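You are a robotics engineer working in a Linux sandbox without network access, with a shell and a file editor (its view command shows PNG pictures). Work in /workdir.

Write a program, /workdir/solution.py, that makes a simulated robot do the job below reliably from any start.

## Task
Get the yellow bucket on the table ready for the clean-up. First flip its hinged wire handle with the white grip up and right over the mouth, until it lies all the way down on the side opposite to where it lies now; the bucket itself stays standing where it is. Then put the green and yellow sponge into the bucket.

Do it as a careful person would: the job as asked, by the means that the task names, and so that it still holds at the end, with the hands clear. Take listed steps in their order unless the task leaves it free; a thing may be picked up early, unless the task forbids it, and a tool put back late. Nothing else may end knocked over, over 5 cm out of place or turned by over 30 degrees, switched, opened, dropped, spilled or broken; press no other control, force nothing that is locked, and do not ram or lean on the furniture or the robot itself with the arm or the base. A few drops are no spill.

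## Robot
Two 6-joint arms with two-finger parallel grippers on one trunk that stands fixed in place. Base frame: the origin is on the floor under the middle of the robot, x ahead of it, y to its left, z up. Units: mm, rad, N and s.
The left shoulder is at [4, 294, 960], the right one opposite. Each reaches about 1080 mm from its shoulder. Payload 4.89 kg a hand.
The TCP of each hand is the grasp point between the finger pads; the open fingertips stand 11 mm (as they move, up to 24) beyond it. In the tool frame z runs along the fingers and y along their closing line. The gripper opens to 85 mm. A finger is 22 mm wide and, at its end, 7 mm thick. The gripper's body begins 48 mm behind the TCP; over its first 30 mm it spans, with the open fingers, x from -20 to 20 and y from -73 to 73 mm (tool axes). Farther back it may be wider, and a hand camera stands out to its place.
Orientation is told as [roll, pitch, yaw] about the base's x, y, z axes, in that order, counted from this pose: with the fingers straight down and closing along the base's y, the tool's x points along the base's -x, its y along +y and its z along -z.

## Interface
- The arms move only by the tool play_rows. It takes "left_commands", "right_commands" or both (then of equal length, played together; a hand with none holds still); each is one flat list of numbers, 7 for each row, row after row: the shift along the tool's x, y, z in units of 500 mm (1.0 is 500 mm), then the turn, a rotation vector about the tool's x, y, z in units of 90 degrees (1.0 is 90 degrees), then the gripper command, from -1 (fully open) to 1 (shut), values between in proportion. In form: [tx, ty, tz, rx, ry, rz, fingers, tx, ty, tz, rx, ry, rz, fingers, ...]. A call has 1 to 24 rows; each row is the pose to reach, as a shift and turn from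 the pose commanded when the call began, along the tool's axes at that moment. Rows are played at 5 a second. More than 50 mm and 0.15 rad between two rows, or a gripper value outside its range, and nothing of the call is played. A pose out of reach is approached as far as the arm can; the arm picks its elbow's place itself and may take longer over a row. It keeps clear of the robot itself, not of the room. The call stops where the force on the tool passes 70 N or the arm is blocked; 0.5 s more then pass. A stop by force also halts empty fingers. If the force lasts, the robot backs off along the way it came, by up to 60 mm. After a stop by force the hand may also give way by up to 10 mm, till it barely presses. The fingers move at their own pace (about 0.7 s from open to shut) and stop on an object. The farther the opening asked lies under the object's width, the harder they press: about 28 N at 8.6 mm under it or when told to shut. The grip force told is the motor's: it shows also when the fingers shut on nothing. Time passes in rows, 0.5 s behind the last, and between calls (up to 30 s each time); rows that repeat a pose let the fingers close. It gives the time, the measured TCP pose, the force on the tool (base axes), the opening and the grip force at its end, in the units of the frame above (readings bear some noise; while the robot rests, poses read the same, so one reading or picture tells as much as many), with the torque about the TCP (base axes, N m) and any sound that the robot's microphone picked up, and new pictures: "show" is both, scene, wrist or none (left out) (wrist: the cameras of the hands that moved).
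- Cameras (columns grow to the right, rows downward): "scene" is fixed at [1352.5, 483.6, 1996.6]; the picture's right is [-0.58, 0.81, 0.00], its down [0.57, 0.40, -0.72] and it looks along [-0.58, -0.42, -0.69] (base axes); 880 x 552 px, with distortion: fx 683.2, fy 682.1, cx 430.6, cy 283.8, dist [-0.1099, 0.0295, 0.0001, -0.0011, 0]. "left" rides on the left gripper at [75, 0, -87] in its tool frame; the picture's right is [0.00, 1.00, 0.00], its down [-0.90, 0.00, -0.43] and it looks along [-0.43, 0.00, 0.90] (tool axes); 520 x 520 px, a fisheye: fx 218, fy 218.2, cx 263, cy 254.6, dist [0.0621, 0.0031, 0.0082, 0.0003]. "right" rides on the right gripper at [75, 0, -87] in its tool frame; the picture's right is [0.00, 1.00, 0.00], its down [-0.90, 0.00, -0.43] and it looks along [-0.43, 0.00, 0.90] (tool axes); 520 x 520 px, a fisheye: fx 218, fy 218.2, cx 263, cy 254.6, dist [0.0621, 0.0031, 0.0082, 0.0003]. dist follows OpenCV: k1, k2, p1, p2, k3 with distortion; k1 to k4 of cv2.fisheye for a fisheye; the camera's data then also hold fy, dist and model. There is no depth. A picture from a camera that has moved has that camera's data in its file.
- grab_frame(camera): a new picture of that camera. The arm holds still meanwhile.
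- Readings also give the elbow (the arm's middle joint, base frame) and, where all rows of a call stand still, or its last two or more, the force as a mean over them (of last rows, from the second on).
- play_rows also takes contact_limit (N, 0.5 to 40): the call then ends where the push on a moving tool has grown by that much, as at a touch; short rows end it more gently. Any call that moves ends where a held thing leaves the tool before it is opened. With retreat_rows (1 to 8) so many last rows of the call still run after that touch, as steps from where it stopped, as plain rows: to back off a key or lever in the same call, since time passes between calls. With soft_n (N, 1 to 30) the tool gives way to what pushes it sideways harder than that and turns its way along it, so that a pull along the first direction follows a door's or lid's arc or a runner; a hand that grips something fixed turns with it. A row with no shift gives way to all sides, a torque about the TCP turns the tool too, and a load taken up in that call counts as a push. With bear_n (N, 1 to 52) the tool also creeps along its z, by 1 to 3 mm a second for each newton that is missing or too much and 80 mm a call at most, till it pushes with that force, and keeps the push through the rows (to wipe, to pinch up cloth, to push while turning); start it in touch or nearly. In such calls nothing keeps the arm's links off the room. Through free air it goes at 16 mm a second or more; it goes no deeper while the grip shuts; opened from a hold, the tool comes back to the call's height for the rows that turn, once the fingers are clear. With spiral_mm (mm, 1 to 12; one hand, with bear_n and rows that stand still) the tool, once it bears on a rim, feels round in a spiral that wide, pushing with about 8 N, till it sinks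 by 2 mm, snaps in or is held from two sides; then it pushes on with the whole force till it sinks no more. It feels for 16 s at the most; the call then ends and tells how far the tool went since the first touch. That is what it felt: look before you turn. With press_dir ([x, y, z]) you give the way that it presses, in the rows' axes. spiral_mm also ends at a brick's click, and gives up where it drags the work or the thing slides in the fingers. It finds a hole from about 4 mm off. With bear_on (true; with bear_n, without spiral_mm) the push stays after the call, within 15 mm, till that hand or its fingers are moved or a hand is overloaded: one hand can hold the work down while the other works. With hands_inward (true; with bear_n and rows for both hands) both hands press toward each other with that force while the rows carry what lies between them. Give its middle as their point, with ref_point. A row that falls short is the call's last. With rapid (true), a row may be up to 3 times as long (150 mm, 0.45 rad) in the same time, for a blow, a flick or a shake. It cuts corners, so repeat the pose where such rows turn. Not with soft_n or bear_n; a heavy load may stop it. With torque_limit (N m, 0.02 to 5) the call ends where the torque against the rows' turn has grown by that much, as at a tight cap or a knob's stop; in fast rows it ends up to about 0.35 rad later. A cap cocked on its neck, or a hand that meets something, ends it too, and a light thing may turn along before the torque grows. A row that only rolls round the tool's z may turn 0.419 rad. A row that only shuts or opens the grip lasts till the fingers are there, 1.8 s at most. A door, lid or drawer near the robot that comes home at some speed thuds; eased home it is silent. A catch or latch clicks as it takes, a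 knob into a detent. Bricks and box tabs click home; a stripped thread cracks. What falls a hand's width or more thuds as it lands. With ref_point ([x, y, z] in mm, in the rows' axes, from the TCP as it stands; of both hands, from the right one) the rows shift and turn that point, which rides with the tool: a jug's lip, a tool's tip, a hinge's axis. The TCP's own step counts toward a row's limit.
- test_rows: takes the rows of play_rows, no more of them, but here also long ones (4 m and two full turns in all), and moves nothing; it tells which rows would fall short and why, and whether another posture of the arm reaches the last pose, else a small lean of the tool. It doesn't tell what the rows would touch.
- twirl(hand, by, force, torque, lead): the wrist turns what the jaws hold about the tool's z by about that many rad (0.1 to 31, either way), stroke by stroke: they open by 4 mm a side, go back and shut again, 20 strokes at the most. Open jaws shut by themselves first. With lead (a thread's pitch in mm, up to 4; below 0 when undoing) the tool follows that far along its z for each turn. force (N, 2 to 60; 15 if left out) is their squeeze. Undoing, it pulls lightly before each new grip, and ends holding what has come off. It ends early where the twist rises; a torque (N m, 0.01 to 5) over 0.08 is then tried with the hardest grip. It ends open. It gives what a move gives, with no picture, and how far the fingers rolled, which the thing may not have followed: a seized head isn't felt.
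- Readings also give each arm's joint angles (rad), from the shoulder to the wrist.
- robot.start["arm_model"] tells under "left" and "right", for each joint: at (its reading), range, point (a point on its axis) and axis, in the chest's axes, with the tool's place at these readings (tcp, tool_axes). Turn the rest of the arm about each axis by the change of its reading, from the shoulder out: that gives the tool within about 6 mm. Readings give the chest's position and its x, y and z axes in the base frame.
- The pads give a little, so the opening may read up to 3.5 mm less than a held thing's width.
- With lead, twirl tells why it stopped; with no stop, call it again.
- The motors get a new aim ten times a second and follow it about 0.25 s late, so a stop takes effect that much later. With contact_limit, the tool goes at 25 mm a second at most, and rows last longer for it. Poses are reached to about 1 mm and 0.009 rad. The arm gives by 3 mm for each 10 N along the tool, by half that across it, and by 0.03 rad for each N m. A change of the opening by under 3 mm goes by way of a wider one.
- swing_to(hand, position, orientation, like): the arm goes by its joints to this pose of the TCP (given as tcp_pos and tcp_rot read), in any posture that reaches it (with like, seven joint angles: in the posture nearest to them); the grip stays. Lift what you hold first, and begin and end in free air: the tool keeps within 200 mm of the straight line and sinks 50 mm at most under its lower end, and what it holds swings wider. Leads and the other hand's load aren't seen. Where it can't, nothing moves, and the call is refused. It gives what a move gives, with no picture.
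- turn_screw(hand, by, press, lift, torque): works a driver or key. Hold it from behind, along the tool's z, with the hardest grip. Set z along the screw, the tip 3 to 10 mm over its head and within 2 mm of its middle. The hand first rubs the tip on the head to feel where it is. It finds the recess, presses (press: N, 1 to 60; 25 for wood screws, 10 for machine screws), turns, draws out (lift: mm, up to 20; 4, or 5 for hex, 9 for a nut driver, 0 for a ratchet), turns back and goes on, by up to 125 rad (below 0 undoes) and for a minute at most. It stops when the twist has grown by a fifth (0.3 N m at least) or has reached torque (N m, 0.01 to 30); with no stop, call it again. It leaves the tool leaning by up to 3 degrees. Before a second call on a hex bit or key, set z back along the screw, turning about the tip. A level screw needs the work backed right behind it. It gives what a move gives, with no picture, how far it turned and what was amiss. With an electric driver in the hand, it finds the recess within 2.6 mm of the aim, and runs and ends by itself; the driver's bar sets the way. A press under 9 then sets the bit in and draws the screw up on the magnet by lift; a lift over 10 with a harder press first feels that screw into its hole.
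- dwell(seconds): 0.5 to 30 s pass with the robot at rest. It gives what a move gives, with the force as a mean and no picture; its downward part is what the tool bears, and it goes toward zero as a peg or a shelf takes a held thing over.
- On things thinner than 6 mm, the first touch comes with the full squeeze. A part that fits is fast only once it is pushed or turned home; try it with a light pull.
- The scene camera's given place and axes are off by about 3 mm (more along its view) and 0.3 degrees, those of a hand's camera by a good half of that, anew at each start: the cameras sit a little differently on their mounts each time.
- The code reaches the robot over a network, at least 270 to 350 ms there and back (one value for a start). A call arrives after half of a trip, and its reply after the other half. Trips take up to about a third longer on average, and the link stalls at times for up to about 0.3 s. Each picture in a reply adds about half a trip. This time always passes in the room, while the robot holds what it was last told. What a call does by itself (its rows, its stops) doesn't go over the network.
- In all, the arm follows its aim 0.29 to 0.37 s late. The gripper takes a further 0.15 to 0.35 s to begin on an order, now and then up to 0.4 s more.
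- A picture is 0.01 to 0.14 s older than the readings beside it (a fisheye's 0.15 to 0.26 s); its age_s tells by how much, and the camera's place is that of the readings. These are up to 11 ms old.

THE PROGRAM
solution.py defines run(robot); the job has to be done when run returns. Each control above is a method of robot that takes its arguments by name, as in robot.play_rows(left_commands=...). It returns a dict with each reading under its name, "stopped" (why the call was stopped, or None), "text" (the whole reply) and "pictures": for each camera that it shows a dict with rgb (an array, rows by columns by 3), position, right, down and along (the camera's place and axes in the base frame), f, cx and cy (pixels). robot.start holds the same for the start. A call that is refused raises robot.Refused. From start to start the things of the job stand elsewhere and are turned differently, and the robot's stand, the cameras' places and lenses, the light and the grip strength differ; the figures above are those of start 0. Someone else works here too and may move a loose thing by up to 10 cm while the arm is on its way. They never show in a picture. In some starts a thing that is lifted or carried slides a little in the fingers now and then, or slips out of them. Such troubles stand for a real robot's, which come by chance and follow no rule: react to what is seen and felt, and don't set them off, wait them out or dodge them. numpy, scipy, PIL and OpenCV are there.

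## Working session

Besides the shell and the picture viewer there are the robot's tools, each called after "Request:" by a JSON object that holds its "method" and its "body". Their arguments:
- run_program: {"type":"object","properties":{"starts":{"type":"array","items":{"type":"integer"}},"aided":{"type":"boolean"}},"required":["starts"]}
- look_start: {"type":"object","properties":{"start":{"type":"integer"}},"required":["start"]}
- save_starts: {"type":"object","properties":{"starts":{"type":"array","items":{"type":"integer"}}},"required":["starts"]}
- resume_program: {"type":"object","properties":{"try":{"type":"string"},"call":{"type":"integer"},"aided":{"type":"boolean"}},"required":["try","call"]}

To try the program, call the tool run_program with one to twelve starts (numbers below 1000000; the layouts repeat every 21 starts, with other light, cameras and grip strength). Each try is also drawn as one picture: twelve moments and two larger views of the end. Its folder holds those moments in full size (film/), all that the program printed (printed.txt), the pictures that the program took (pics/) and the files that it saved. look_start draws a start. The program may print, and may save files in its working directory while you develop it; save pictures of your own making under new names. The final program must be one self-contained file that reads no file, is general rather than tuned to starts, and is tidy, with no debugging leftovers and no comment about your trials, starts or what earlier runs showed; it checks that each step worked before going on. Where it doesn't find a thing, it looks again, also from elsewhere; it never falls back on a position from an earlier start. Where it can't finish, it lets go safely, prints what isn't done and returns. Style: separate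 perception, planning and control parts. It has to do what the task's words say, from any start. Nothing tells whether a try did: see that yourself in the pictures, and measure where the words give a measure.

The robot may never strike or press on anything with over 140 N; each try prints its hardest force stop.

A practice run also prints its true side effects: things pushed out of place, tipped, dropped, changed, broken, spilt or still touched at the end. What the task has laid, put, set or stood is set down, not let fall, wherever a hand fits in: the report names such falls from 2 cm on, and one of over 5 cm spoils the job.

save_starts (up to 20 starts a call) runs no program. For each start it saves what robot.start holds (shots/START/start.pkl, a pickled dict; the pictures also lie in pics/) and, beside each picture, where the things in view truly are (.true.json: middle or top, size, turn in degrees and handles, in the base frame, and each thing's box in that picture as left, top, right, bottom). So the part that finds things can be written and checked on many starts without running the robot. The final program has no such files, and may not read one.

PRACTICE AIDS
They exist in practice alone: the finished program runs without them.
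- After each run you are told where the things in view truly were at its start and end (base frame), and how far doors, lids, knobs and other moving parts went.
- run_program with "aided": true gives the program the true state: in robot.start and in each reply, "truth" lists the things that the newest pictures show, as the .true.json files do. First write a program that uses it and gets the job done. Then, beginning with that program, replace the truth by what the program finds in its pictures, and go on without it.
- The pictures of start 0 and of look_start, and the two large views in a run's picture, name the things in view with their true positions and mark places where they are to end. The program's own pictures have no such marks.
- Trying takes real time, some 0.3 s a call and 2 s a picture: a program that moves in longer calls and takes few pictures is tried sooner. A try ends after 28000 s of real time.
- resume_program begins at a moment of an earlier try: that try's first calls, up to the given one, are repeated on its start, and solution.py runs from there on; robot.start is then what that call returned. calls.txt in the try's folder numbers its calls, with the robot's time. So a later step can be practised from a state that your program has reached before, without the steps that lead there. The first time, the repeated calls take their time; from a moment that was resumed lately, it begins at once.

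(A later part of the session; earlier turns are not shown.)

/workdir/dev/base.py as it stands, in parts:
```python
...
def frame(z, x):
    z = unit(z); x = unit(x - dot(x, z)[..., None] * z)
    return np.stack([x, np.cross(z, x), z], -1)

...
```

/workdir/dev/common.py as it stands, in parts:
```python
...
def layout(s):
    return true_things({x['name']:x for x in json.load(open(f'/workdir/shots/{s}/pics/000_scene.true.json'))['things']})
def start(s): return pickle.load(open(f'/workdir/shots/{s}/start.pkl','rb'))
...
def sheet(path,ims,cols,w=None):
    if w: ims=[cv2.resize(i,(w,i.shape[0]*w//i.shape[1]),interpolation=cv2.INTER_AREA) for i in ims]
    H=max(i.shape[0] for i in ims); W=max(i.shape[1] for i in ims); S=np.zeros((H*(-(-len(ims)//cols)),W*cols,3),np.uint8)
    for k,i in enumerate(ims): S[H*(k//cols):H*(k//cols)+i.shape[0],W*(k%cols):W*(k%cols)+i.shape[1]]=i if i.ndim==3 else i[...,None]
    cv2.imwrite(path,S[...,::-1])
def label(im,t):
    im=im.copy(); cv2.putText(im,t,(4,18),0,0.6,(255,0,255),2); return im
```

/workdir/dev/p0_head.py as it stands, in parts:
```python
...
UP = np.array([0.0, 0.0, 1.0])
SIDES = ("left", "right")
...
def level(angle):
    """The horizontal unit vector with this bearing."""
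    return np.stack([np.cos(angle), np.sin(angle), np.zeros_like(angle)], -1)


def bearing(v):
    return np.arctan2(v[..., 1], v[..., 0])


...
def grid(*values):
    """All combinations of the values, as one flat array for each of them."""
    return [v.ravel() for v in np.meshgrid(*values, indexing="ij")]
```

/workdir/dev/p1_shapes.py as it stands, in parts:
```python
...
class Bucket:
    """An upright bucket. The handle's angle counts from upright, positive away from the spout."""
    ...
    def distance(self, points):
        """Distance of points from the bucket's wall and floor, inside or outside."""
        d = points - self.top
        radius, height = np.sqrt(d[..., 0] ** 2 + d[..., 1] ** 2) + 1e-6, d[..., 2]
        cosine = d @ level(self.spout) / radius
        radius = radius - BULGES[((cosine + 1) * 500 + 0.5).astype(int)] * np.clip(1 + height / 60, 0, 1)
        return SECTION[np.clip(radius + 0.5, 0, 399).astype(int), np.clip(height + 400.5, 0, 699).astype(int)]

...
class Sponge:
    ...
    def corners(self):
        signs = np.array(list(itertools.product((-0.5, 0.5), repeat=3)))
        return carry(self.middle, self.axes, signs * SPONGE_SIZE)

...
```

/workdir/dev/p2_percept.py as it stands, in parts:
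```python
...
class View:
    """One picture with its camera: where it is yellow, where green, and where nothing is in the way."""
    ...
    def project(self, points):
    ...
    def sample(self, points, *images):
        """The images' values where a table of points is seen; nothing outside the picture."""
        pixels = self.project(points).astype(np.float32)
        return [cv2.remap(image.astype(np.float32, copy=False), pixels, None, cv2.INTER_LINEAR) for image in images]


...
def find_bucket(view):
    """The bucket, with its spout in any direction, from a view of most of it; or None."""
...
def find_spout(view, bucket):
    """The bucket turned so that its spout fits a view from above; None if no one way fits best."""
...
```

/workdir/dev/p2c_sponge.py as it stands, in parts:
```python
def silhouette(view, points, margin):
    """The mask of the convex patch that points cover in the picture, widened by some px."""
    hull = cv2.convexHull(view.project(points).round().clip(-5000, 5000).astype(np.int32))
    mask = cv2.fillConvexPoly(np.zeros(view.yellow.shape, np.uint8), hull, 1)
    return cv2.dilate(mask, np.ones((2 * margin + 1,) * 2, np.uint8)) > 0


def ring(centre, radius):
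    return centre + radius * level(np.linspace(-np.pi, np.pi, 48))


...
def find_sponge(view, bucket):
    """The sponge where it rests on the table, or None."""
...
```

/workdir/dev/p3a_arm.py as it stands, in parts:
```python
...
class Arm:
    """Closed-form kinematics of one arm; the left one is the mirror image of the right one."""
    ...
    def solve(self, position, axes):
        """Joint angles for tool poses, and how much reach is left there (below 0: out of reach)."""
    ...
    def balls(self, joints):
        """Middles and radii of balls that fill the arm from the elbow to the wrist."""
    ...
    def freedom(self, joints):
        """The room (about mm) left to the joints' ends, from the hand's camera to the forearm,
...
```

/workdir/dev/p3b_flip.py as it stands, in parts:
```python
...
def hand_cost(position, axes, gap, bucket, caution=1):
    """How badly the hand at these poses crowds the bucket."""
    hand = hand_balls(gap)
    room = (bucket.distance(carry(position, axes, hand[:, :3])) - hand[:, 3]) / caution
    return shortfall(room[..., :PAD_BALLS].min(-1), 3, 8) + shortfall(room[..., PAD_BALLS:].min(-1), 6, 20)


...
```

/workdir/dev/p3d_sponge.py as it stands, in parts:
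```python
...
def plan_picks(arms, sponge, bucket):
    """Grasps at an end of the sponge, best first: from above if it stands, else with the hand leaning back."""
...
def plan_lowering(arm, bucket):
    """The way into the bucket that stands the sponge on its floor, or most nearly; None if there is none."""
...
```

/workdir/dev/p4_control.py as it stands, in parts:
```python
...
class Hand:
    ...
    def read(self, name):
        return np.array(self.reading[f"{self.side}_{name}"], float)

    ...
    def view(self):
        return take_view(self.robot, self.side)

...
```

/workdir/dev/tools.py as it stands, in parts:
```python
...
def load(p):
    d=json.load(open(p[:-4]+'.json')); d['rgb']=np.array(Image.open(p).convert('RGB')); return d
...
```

Request:
{"method": "run_program", "body": {"starts": [106,107,108,109,110,111,112,113,114,115,116,117]}}

```text
start 106: the program ran to its end; ended at 141 s after 55 calls; force stops 0; side effects: none; picture: runs/020_start106/film.png
truly, at the start (base frame, mm): bucket handle middle [972.0, -9.0, 1018.0], turned to 93.0 degrees (shut 93.0, open -93.0); sponge middle [667.0, 148.0, 796.0]; bucket middle [902.0, -121.0, 912.0], turned 148.0 degrees
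truly, at the end (base frame, mm): bucket handle middle [830.0, -233.0, 1018.0], turned to -93.0 degrees (shut 93.0, open -93.0); sponge middle [881.0, -138.0, 831.0]; bucket middle [901.0, -121.0, 912.0], turned 148.0 degrees
truly, parts that move: bucket handle turns from 93 (shut) to -93 (open) degrees: 93 at the start, -93 to 93 on the way, -93 at the end
Done: flipping the handle.
Done: putting the sponge in.

start 107: the program ran to its end; ended at 156 s after 63 calls; force stops 0; side effects: none; picture: runs/020_start107/film.png
truly, at the start (base frame, mm): bucket handle middle [909.0, 1.0, 1018.0], turned to 93.0 degrees (shut 93.0, open -93.0); sponge middle [396.0, 277.0, 796.0]; bucket middle [876.0, -128.0, 912.0], turned 166.0 degrees
truly, at the end (base frame, mm): bucket handle middle [844.0, -255.0, 1018.0], turned to -93.0 degrees (shut 93.0, open -93.0); sponge middle [884.0, -151.0, 831.0]; bucket middle [877.0, -126.0, 912.0], turned 165.0 degrees
truly, parts that move: bucket handle turns from 93 (shut) to -93 (open) degrees: 93 at the start, -93 to 93 on the way, -93 at the end
Done: flipping the handle.
Done: putting the sponge in.

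start 108: the program ran to its end; ended at 149 s after 62 calls; force stops 0; side effects: none; picture: runs/020_start108/film.png
truly, at the start (base frame, mm): bucket handle middle [947.0, 36.0, 1018.0], turned to 93.0 degrees (shut 93.0, open -93.0); sponge middle [530.0, 105.0, 796.0]; bucket middle [864.0, -68.0, 912.0], turned 141.0 degrees
truly, at the end (base frame, mm): bucket handle middle [781.0, -171.0, 1018.0], turned to -93.0 degrees (shut 93.0, open -93.0); sponge middle [856.0, -83.0, 831.0]; bucket middle [864.0, -68.0, 912.0], turned 141.0 degrees
truly, parts that move: bucket handle turns from 93 (shut) to -93 (open) degrees: 93 at the start, -93 to 93 on the way, -93 at the end
Done: flipping the handle.
Done: putting the sponge in.

start 109: the program ran to its end; ended at 141 s after 57 calls; force stops 0; side effects: none; picture: runs/020_start109/film.png
truly, at the start (base frame, mm): bucket handle middle [773.0, -171.0, 1018.0], turned to 93.0 degrees (shut 93.0, open -93.0); sponge middle [560.0, 317.0, 796.0]; bucket middle [839.0, -56.0, 912.0], turned -30.0 degrees
truly, at the end (base frame, mm): bucket handle middle [905.0, 59.0, 1018.0], turned to -93.0 degrees (shut 93.0, open -93.0); sponge middle [812.0, -54.0, 831.0]; bucket middle [839.0, -56.0, 912.0], turned -30.0 degrees
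truly, parts that move: bucket handle turns from 93 (shut) to -93 (open) degrees: 93 at the start, -93 to 93 on the way, -93 at the end
Done: flipping the handle.
Done: putting the sponge in.

start 110: the program ran to its end; ended at 143 s after 56 calls; force stops 0; side effects: none; picture: runs/020_start110/film.png
truly, at the start (base frame, mm): bucket handle middle [862.0, -21.0, 1018.0], turned to 93.0 degrees (shut 93.0, open -93.0); sponge middle [561.0, 192.0, 796.0]; bucket middle [809.0, -143.0, 912.0], turned 157.0 degrees
truly, at the end (base frame, mm): bucket handle middle [756.0, -262.0, 1018.0], turned to -93.0 degrees (shut 93.0, open -93.0); sponge middle [815.0, -154.0, 831.0]; bucket middle [810.0, -141.0, 912.0], turned 156.0 degrees
truly, parts that move: bucket handle turns from 93 (shut) to -93 (open) degrees: 93 at the start, -93 to 93 on the way, -93 at the end
Done: flipping the handle.
Done: putting the sponge in.

start 111: the program ran to its end; ended at 147 s after 59 calls; force stops 0; side effects: none; picture: runs/020_start111/film.png
truly, at the start (base frame, mm): bucket handle middle [645.0, -183.0, 1018.0], turned to 93.0 degrees (shut 93.0, open -93.0); sponge middle [445.0, 166.0, 796.0]; bucket middle [711.0, -68.0, 912.0], turned -30.0 degrees
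truly, at the end (base frame, mm): bucket handle middle [777.0, 48.0, 1018.0], turned to -93.0 degrees (shut 93.0, open -93.0); sponge middle [682.0, -91.0, 831.0]; bucket middle [711.0, -67.0, 912.0], turned -30.0 degrees
truly, parts that move: bucket handle turns from 93 (shut) to -93 (open) degrees: 93 at the start, -93 to 93 on the way, -93 at the end
Done: flipping the handle.
Done: putting the sponge in.

start 112: the program ran to its end; ended at 149 s after 60 calls; force stops 0; side effects: none; picture: runs/020_start112/film.png
truly, at the start (base frame, mm): bucket handle middle [1001.0, -363.0, 1018.0], turned to 93.0 degrees (shut 93.0, open -93.0); sponge middle [646.0, -31.0, 796.0]; bucket middle [904.0, -273.0, 912.0], turned 47.0 degrees
truly, at the end (base frame, mm): bucket handle middle [805.0, -184.0, 1018.0], turned to -93.0 degrees (shut 93.0, open -93.0); sponge middle [870.0, -287.0, 831.0]; bucket middle [904.0, -273.0, 912.0], turned 48.0 degrees
truly, parts that move: bucket handle turns from 93 (shut) to -93 (open) degrees: 93 at the start, -93 to 93 on the way, -93 at the end
Done: flipping the handle.
Done: putting the sponge in.

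start 113: the program ran to its end; ended at 132 s after 55 calls; force stops 0; side effects: none; picture: runs/020_start113/film.png
truly, at the start (base frame, mm): bucket handle middle [898.0, -67.0, 1018.0], turned to 93.0 degrees (shut 93.0, open -93.0); sponge middle [471.0, 190.0, 796.0]; bucket middle [860.0, -194.0, 912.0], turned 163.0 degrees
truly, at the end (base frame, mm): bucket handle middle [821.0, -321.0, 1018.0], turned to -93.0 degrees (shut 93.0, open -93.0); sponge middle [833.0, -212.0, 831.0]; bucket middle [860.0, -194.0, 912.0], turned 163.0 degrees
truly, parts that move: bucket handle turns from 93 (shut) to -93 (open) degrees: 93 at the start, -93 to 93 on the way, -93 at the end
Done: flipping the handle.
Done: putting the sponge in.

start 114: the program ran to its end; ended at 158 s after 60 calls; force stops 0; side effects: none; picture: runs/020_start114/film.png
truly, at the start (base frame, mm): bucket handle middle [1031.0, -46.0, 1018.0], turned to 93.0 degrees (shut 93.0, open -93.0); sponge middle [578.0, 87.0, 796.0]; bucket middle [931.0, -134.0, 912.0], turned 131.0 degrees
truly, at the end (base frame, mm): bucket handle middle [832.0, -221.0, 1018.0], turned to -93.0 degrees (shut 93.0, open -93.0); sponge middle [916.0, -154.0, 831.0]; bucket middle [931.0, -134.0, 912.0], turned 131.0 degrees
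truly, parts that move: bucket handle turns from 93 (shut) to -93 (open) degrees: 93 at the start, -93 to 93 on the way, -93 at the end
Done: flipping the handle.
Done: putting the sponge in.

start 115: the program ran to its end; ended at 146 s after 57 calls; force stops 0; side effects: none; picture: runs/020_start115/film.png
truly, at the start (base frame, mm): bucket handle middle [999.0, -33.0, 1018.0], turned to 93.0 degrees (shut 93.0, open -93.0); sponge middle [590.0, 24.0, 796.0]; bucket middle [893.0, -113.0, 912.0], turned 127.0 degrees
truly, at the end (base frame, mm): bucket handle middle [787.0, -193.0, 1018.0], turned to -93.0 degrees (shut 93.0, open -93.0); sponge middle [871.0, -118.0, 831.0]; bucket middle [893.0, -114.0, 912.0], turned 127.0 degrees
truly, parts that move: bucket handle turns from 93 (shut) to -93 (open) degrees: 93 at the start, -93 to 93 on the way, -93 at the end
Done: flipping the handle.
Done: putting the sponge in.

start 116: the program ran to its end; ended at 156 s after 70 calls; force stops 0; side effects: none; picture: runs/020_start116/film.png
truly, at the start (base frame, mm): bucket handle middle [1012.0, -288.0, 1018.0], turned to 93.0 degrees (shut 93.0, open -93.0); sponge middle [653.0, 227.0, 796.0]; bucket middle [991.0, -157.0, 912.0], turned 9.0 degrees
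truly, at the end (base frame, mm): bucket handle middle [970.0, -26.0, 1018.0], turned to -93.0 degrees (shut 93.0, open -93.0); sponge middle [737.0, 144.0, 828.0]; bucket middle [991.0, -157.0, 912.0], turned 9.0 degrees
truly, parts that move: bucket handle turns from 93 (shut) to -93 (open) degrees: 93 at the start, -93 to 93 on the way, -93 at the end
Done: flipping the handle.
Setback: no arm gets to the sponge.
Setback: no arm gets to the sponge.
Setback: no arm gets to the sponge.
Setback: no arm gets to the sponge.
Setback: no arm gets to the sponge.
Setback: no arm gets to the sponge.
Setback: no arm gets to the sponge.
Setback: no arm gets to the sponge.
Setback: no arm gets to the sponge.
Setback: no arm gets to the sponge.
Setback: no arm gets to the sponge.
Setback: no arm gets to the sponge.
Setback: no arm gets to the sponge.
Not done: putting the sponge in (too many setbacks).

start 117: the program ran to its end; ended at 159 s after 62 calls; force stops 0; side effects: none; picture: runs/020_start117/film.png
truly, at the start (base frame, mm): bucket handle middle [657.0, 130.0, 1018.0], turned to 93.0 degrees (shut 93.0, open -93.0); sponge middle [515.0, 200.0, 796.0]; bucket middle [752.0, 37.0, 912.0], turned -134.0 degrees
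truly, at the end (base frame, mm): bucket handle middle [847.0, -56.0, 1018.0], turned to -93.0 degrees (shut 93.0, open -93.0); sponge middle [721.0, 56.0, 831.0]; bucket middle [752.0, 37.0, 912.0], turned -134.0 degrees
truly, parts that move: bucket handle turns from 93 (shut) to -93 (open) degrees: 93 at the start, -93 to 93 on the way, -93 at the end
Done: flipping the handle.
Done: putting the sponge in.
```

View /workdir/runs/020_start116/film.png

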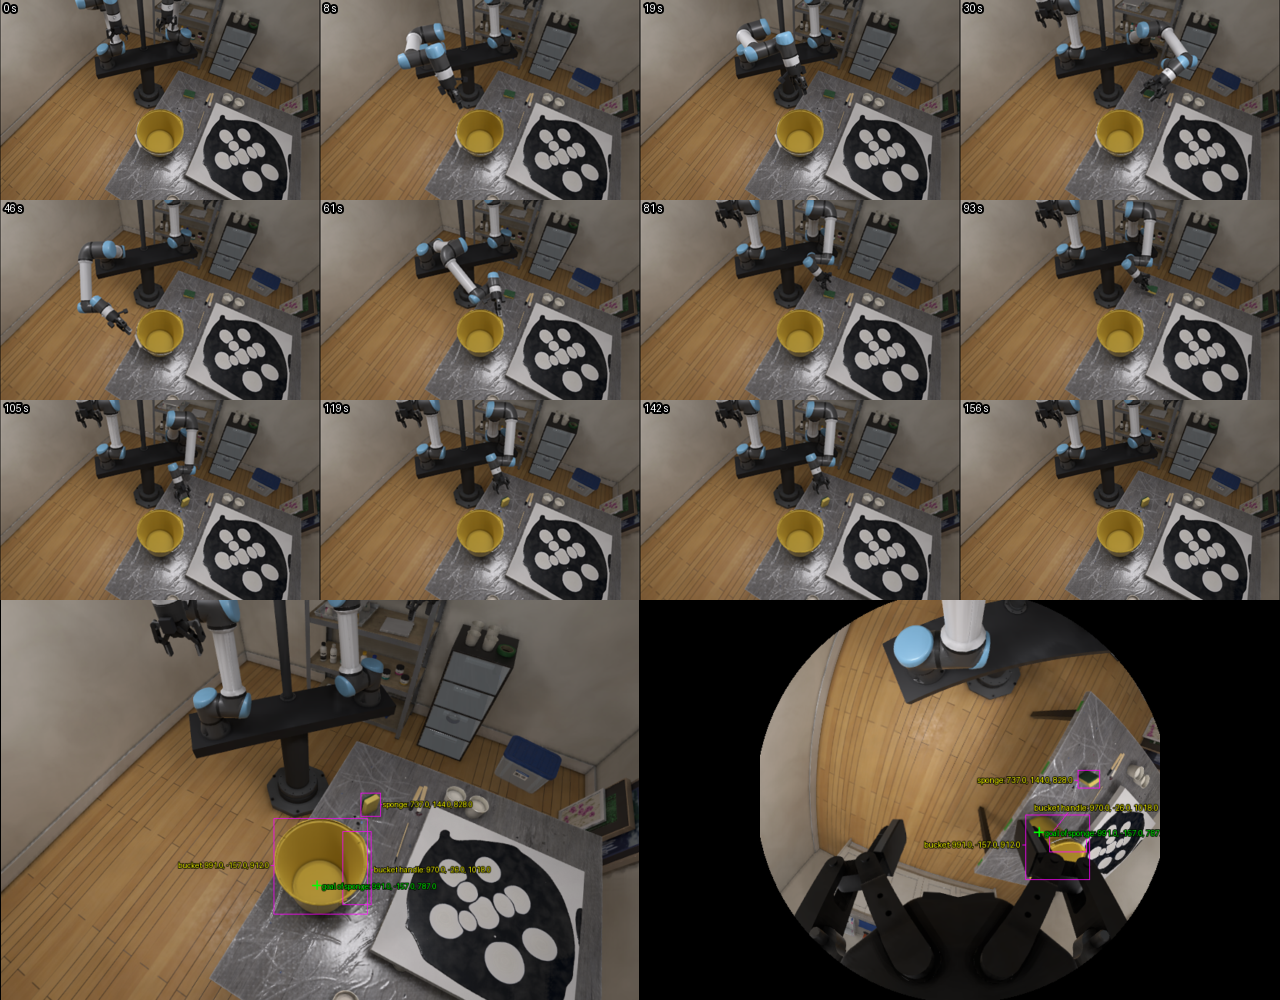

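```bash
cd /workdir; cut -c1-170 runs/020_start116/calls.txt | tr '\n' ';'; ls runs/020_start116/pics | grep json | tr '\n' ' '; cat runs/020_start116/pics/$(ls runs/020_start116/pics | grep json | tail -1)
```

```text
1 0.2 s grab_frame;2 3.6 s play_rows;3 7.5 s play_rows;4 7.8 s grab_frame;5 12.2 s play_rows;6 15.9 s play_rows;7 16.2 s grab_frame;8 17.2 s grab_frame;9 17.8 s grab_frame;10 18.3 s grab_frame;11 18.9 s grab_frame;12 24.3 s play_rows;13 29.4 s play_rows;14 29.7 s grab_frame;15 35.4 s play_rows;16 39.6 s play_rows;17 39.9 s grab_frame;18 45.8 s play_rows;19 46.1 s grab_frame;20 49.6 s play_rows;21 49.9 s grab_frame;22 55.6 s play_rows;23 61.1 s play_rows;24 63.2 s play_rows;25 63.5 s grab_frame;26 64.0 s grab_frame;27 64.6 s grab_frame;28 65.1 s grab_frame;29 65.6 s grab_frame;30 73.9 s play_rows;31 77.6 s play_rows;32 81.1 s play_rows;33 81.4 s grab_frame;34 87.3 s play_rows;35 87.6 s grab_frame;36 90.8 s play_rows;37 92.7 s play_rows;38 98.7 s play_rows;39 100.2 s play_rows;40 102.5 s play_rows;41 104.6 s play_rows;42 106.1 s play_rows;43 107.7 s play_rows;44 107.9 s grab_frame;45 108.5 s grab_frame;46 111.3 s grab_frame;47 111.8 s grab_frame;48 115.1 s grab_frame;49 115.6 s grab_frame;50 118.2 s grab_frame;51 118.8 s grab_frame;52 121.3 s grab_frame;53 121.9 s grab_frame;54 124.5 s grab_frame;55 125.1 s grab_frame;56 127.8 s grab_frame;57 128.3 s grab_frame;58 131.5 s grab_frame;59 132.0 s grab_frame;60 134.7 s grab_frame;61 135.3 s grab_frame;62 138.1 s grab_frame;63 138.6 s grab_frame;64 141.4 s grab_frame;65 142.0 s grab_frame;66 144.7 s grab_frame;67 145.2 s grab_frame;68 148.1 s grab_frame;69 148.6 s grab_frame;70 155.8 s play_rows;000_left.json 000_right.json 000_scene.json 001_scene.json 005_right.json 009_right.json 010_scene.json 011_right.json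 012_right.json 013_scene.json 018_left.json 022_right.json 025_right.json 027_right.json 033_right.json 034_right.json 035_right.json 036_right.json 037_scene.json 043_left.json 046_left.json 058_left.json 059_left.json 060_left.json 062_left.json 063_left.json 064_left.json 065_left.json 067_left.json 068_left.json 069_left.json 070_left.json 071_left.json 073_left.json 074_left.json 075_left.json 076_left.json 078_left.json 079_left.json 080_left.json 081_left.json 082_left.json 084_left.json 085_left.json 086_left.json 087_left.json 088_left.json {"position": [580.8, 104.7, 940.8], "right": [-0.2582, 0.9661, 0.0026], "down": [0.3232, 0.0839, 0.9426], "along": [0.9104, 0.2443, -0.3339], "f": 218.0, "cx": 263.0, "cy": 254.6, "fy": 218.2, "dist": [0.0621, 0.0031, 0.0082, 0.0003], "model": "fisheye", "age_s": 0.223}
```

```bash
cd /workdir/dev; cat >> common.py <<'E'

def runpic(run,name):
    p=json.load(open(f'/workdir/runs/{run}/pics/{name}.json')); p['rgb']=cv2.imread(f'/workdir/runs/{run}/pics/{name}.png')[...,::-1].copy(); return p
def runpics(run): return sorted(f[:-5] for f in os.listdir(f'/workdir/runs/{run}/pics') if f.endswith('.json') and 'true' not in f)
E
cat > t8.py <<'E'
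exec(open('/workdir/dev/common.py').read())
run='020_start116'; st=start(11); arms=[Arm(st,s) for s in SIDES]
F=[]
for n in ('005_right','009_right'):
    v=View(runpic(run,n)); F.append(find_spout(v,find_bucket(v)))
b=Bucket((F[0].top+F[1].top)/2,F[0].spout); print(b)
sp=find_sponge(View(runpic(run,'060_left')),b); print(sp)
for A in arms:
    l=plan_lowering(A,b); print(A.side,l and (l.height,l.cost), len(plan_picks([A],sp,b)))
    ahead=level(bearing(sp.axes[:,1]))
    for sg in (1,-1):
        axes=frame(-UP,sg*ahead); pos=sp.middle+22*UP
        for h in (0,50,100):
            q,re=A.solve(pos+h*UP,axes); m,r=A.balls(q)
            print(sg,h,q,'reach',re.round(),'free',A.freedom(q).round(),'bucket',(b.distance(m)-r).round(),hand_cost(pos+h*UP,axes,85,b,2))
E
python t8.py
```

```text
Bucket(top=array([ 993.3, -155.6, 1042.8]), spout=np.float64(1.7760871863043075))
Sponge(middle=array([742.5, 145.2, 823.8]), axes=array([[-0. ,  0.2, -1. ],
       [-0. , -1. , -0.2],
       [-1. ,  0. ,  0. ]]))
left (165, np.float64(48.35000141159279)) 2
1 0 [0.2 0.7 1.4 2.1 1.6 2. ] reach 180.0 free 192.0 bucket [290. 259. 233. 217. 207. 200. 210. 210. 210. 210. 210. 210. 210. 210. 215.] 0.0
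1 50 [0.2 0.7 1.3 2.  1.6 2. ] reach 169.0 free 192.0 bucket [300. 274. 251. 234. 223. 214. 224. 224. 224. 224. 224. 224. 224. 225. 233.] 0.0
1 100 [0.2 0.6 1.2 1.9 1.6 2. ] reach 153.0 free 192.0 bucket [308. 287. 268. 255. 244. 236. 246. 246. 246. 246. 246. 246. 246. 247. 257.] 0.0
-1 0 [ 0.2  0.7  1.4  2.1  1.6 -1.1] reach 180.0 free 104.0 bucket [290. 259. 233. 217. 207. 200. 210. 210. 210. 210. 210. 210. 210. 210. 215.] 0.0
-1 50 [ 0.2  0.7  1.3  2.   1.6 -1.1] reach 169.0 free 104.0 bucket [300. 274. 251. 234. 223. 214. 224. 224. 224. 224. 224. 224. 224. 225. 233.] 0.0
-1 100 [ 0.2  0.6  1.2  1.9  1.6 -1.1] reach 153.0 free 104.0 bucket [308. 287. 268. 255. 244. 236. 246. 246. 246. 246. 246. 246. 246. 247. 257.] 0.0
right (0, np.float64(7.94540925481028)) 0
1 0 [ 0.5  1.1  0.5  1.7  1.6 -1.3] reach 31.0 free 107.0 bucket [213. 209. 206. 185. 144. 110. 104. 154. 192. 210. 210. 210. 209. 210. 215.] 0.0
1 50 [ 0.5  1.1  0.5  1.6  1.6 -1.3] reach 21.0 free 107.0 bucket [215. 215. 215. 198. 160. 130. 127. 172. 207. 224. 224. 224. 223. 225. 233.] 0.0
1 100 [ 0.5  1.1  0.3  1.4  1.6 -1.3] reach 8.0 free 107.0 bucket [213. 218. 223. 211. 182. 160. 158. 198. 230. 246. 246. 246. 245. 247. 257.] 0.0
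-1 0 [0.5 1.1 0.5 1.7 1.6 1.9] reach 31.0 free 154.0 bucket [213. 209. 206. 185. 144. 110. 104. 154. 192. 210. 210. 210. 209. 210. 215.] 0.0
-1 50 [0.5 1.1 0.5 1.6 1.6 1.9] reach 21.0 free 157.0 bucket [215. 215. 215. 198. 160. 130. 127. 172. 207. 224. 224. 224. 223. 225. 233.] 0.0
-1 100 [0.5 1.1 0.3 1.4 1.6 1.9] reach 8.0 free 153.0 bucket [213. 218. 223. 211. 182. 160. 158. 198. 230. 246. 246. 246. 245. 247. 257.] 0.0
```

```bash
cd /workdir/dev; cat >> p2c_sponge.py <<'E'


def bare_places(view, sponge, table_z):
    """Places on the table round the sponge, nearest first, that look as bare as the table right beside it."""
    here = np.r_[sponge.middle[:2], table_z]
    distance, heading = grid(np.array([40, 80, 120, 170, 230, 300]), np.radians(np.arange(0, 360, 20)))
    places = here + distance[:, None] * level(heading)
    discs = places[:, None] + np.vstack([ring(0, radius) for radius in (12, 26, 40, 54)])
    grey = view.clear & (view.saturation < 0.25)
    own = silhouette(view, sponge.corners(), 2)
    beside = silhouette(view, ring(here, 100), 0) & grey & ~own
    if not beside.any():
        return [here]
    shade = view.value / np.median(view.value[beside])
    bare, = view.sample(discs, own | grey & (shade > 0.55) & (shade < 1.7))
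    return [here, *places[bare.mean(1) > 0.93]]
E
cat > t9.py <<'E'
exec(open('/workdir/dev/common.py').read())
ims=[]
for s in range(21):
    S=start(s); b,_=layout(s); v=View(S['pictures']['scene']); sp=find_sponge(v,b)
    P=bare_places(v,sp,b.table_z); im=S['pictures']['scene']['rgb'].copy()
    for p in v.project(np.array(P)): cv2.circle(im,tuple(p.round().astype(int).tolist()),2,(255,0,0),-1)
    c=v.project(sp.middle).astype(int); x0,y0=np.clip(c[0]-160,0,im.shape[1]-320),np.clip(c[1]-160,0,im.shape[0]-320)
    ims.append(label(im[y0:y0+320,x0:x0+320],str(s)))
sheet('/workdir/pics/s2.png',ims,6)
E
python t9.py
```

```text
(no output)
```

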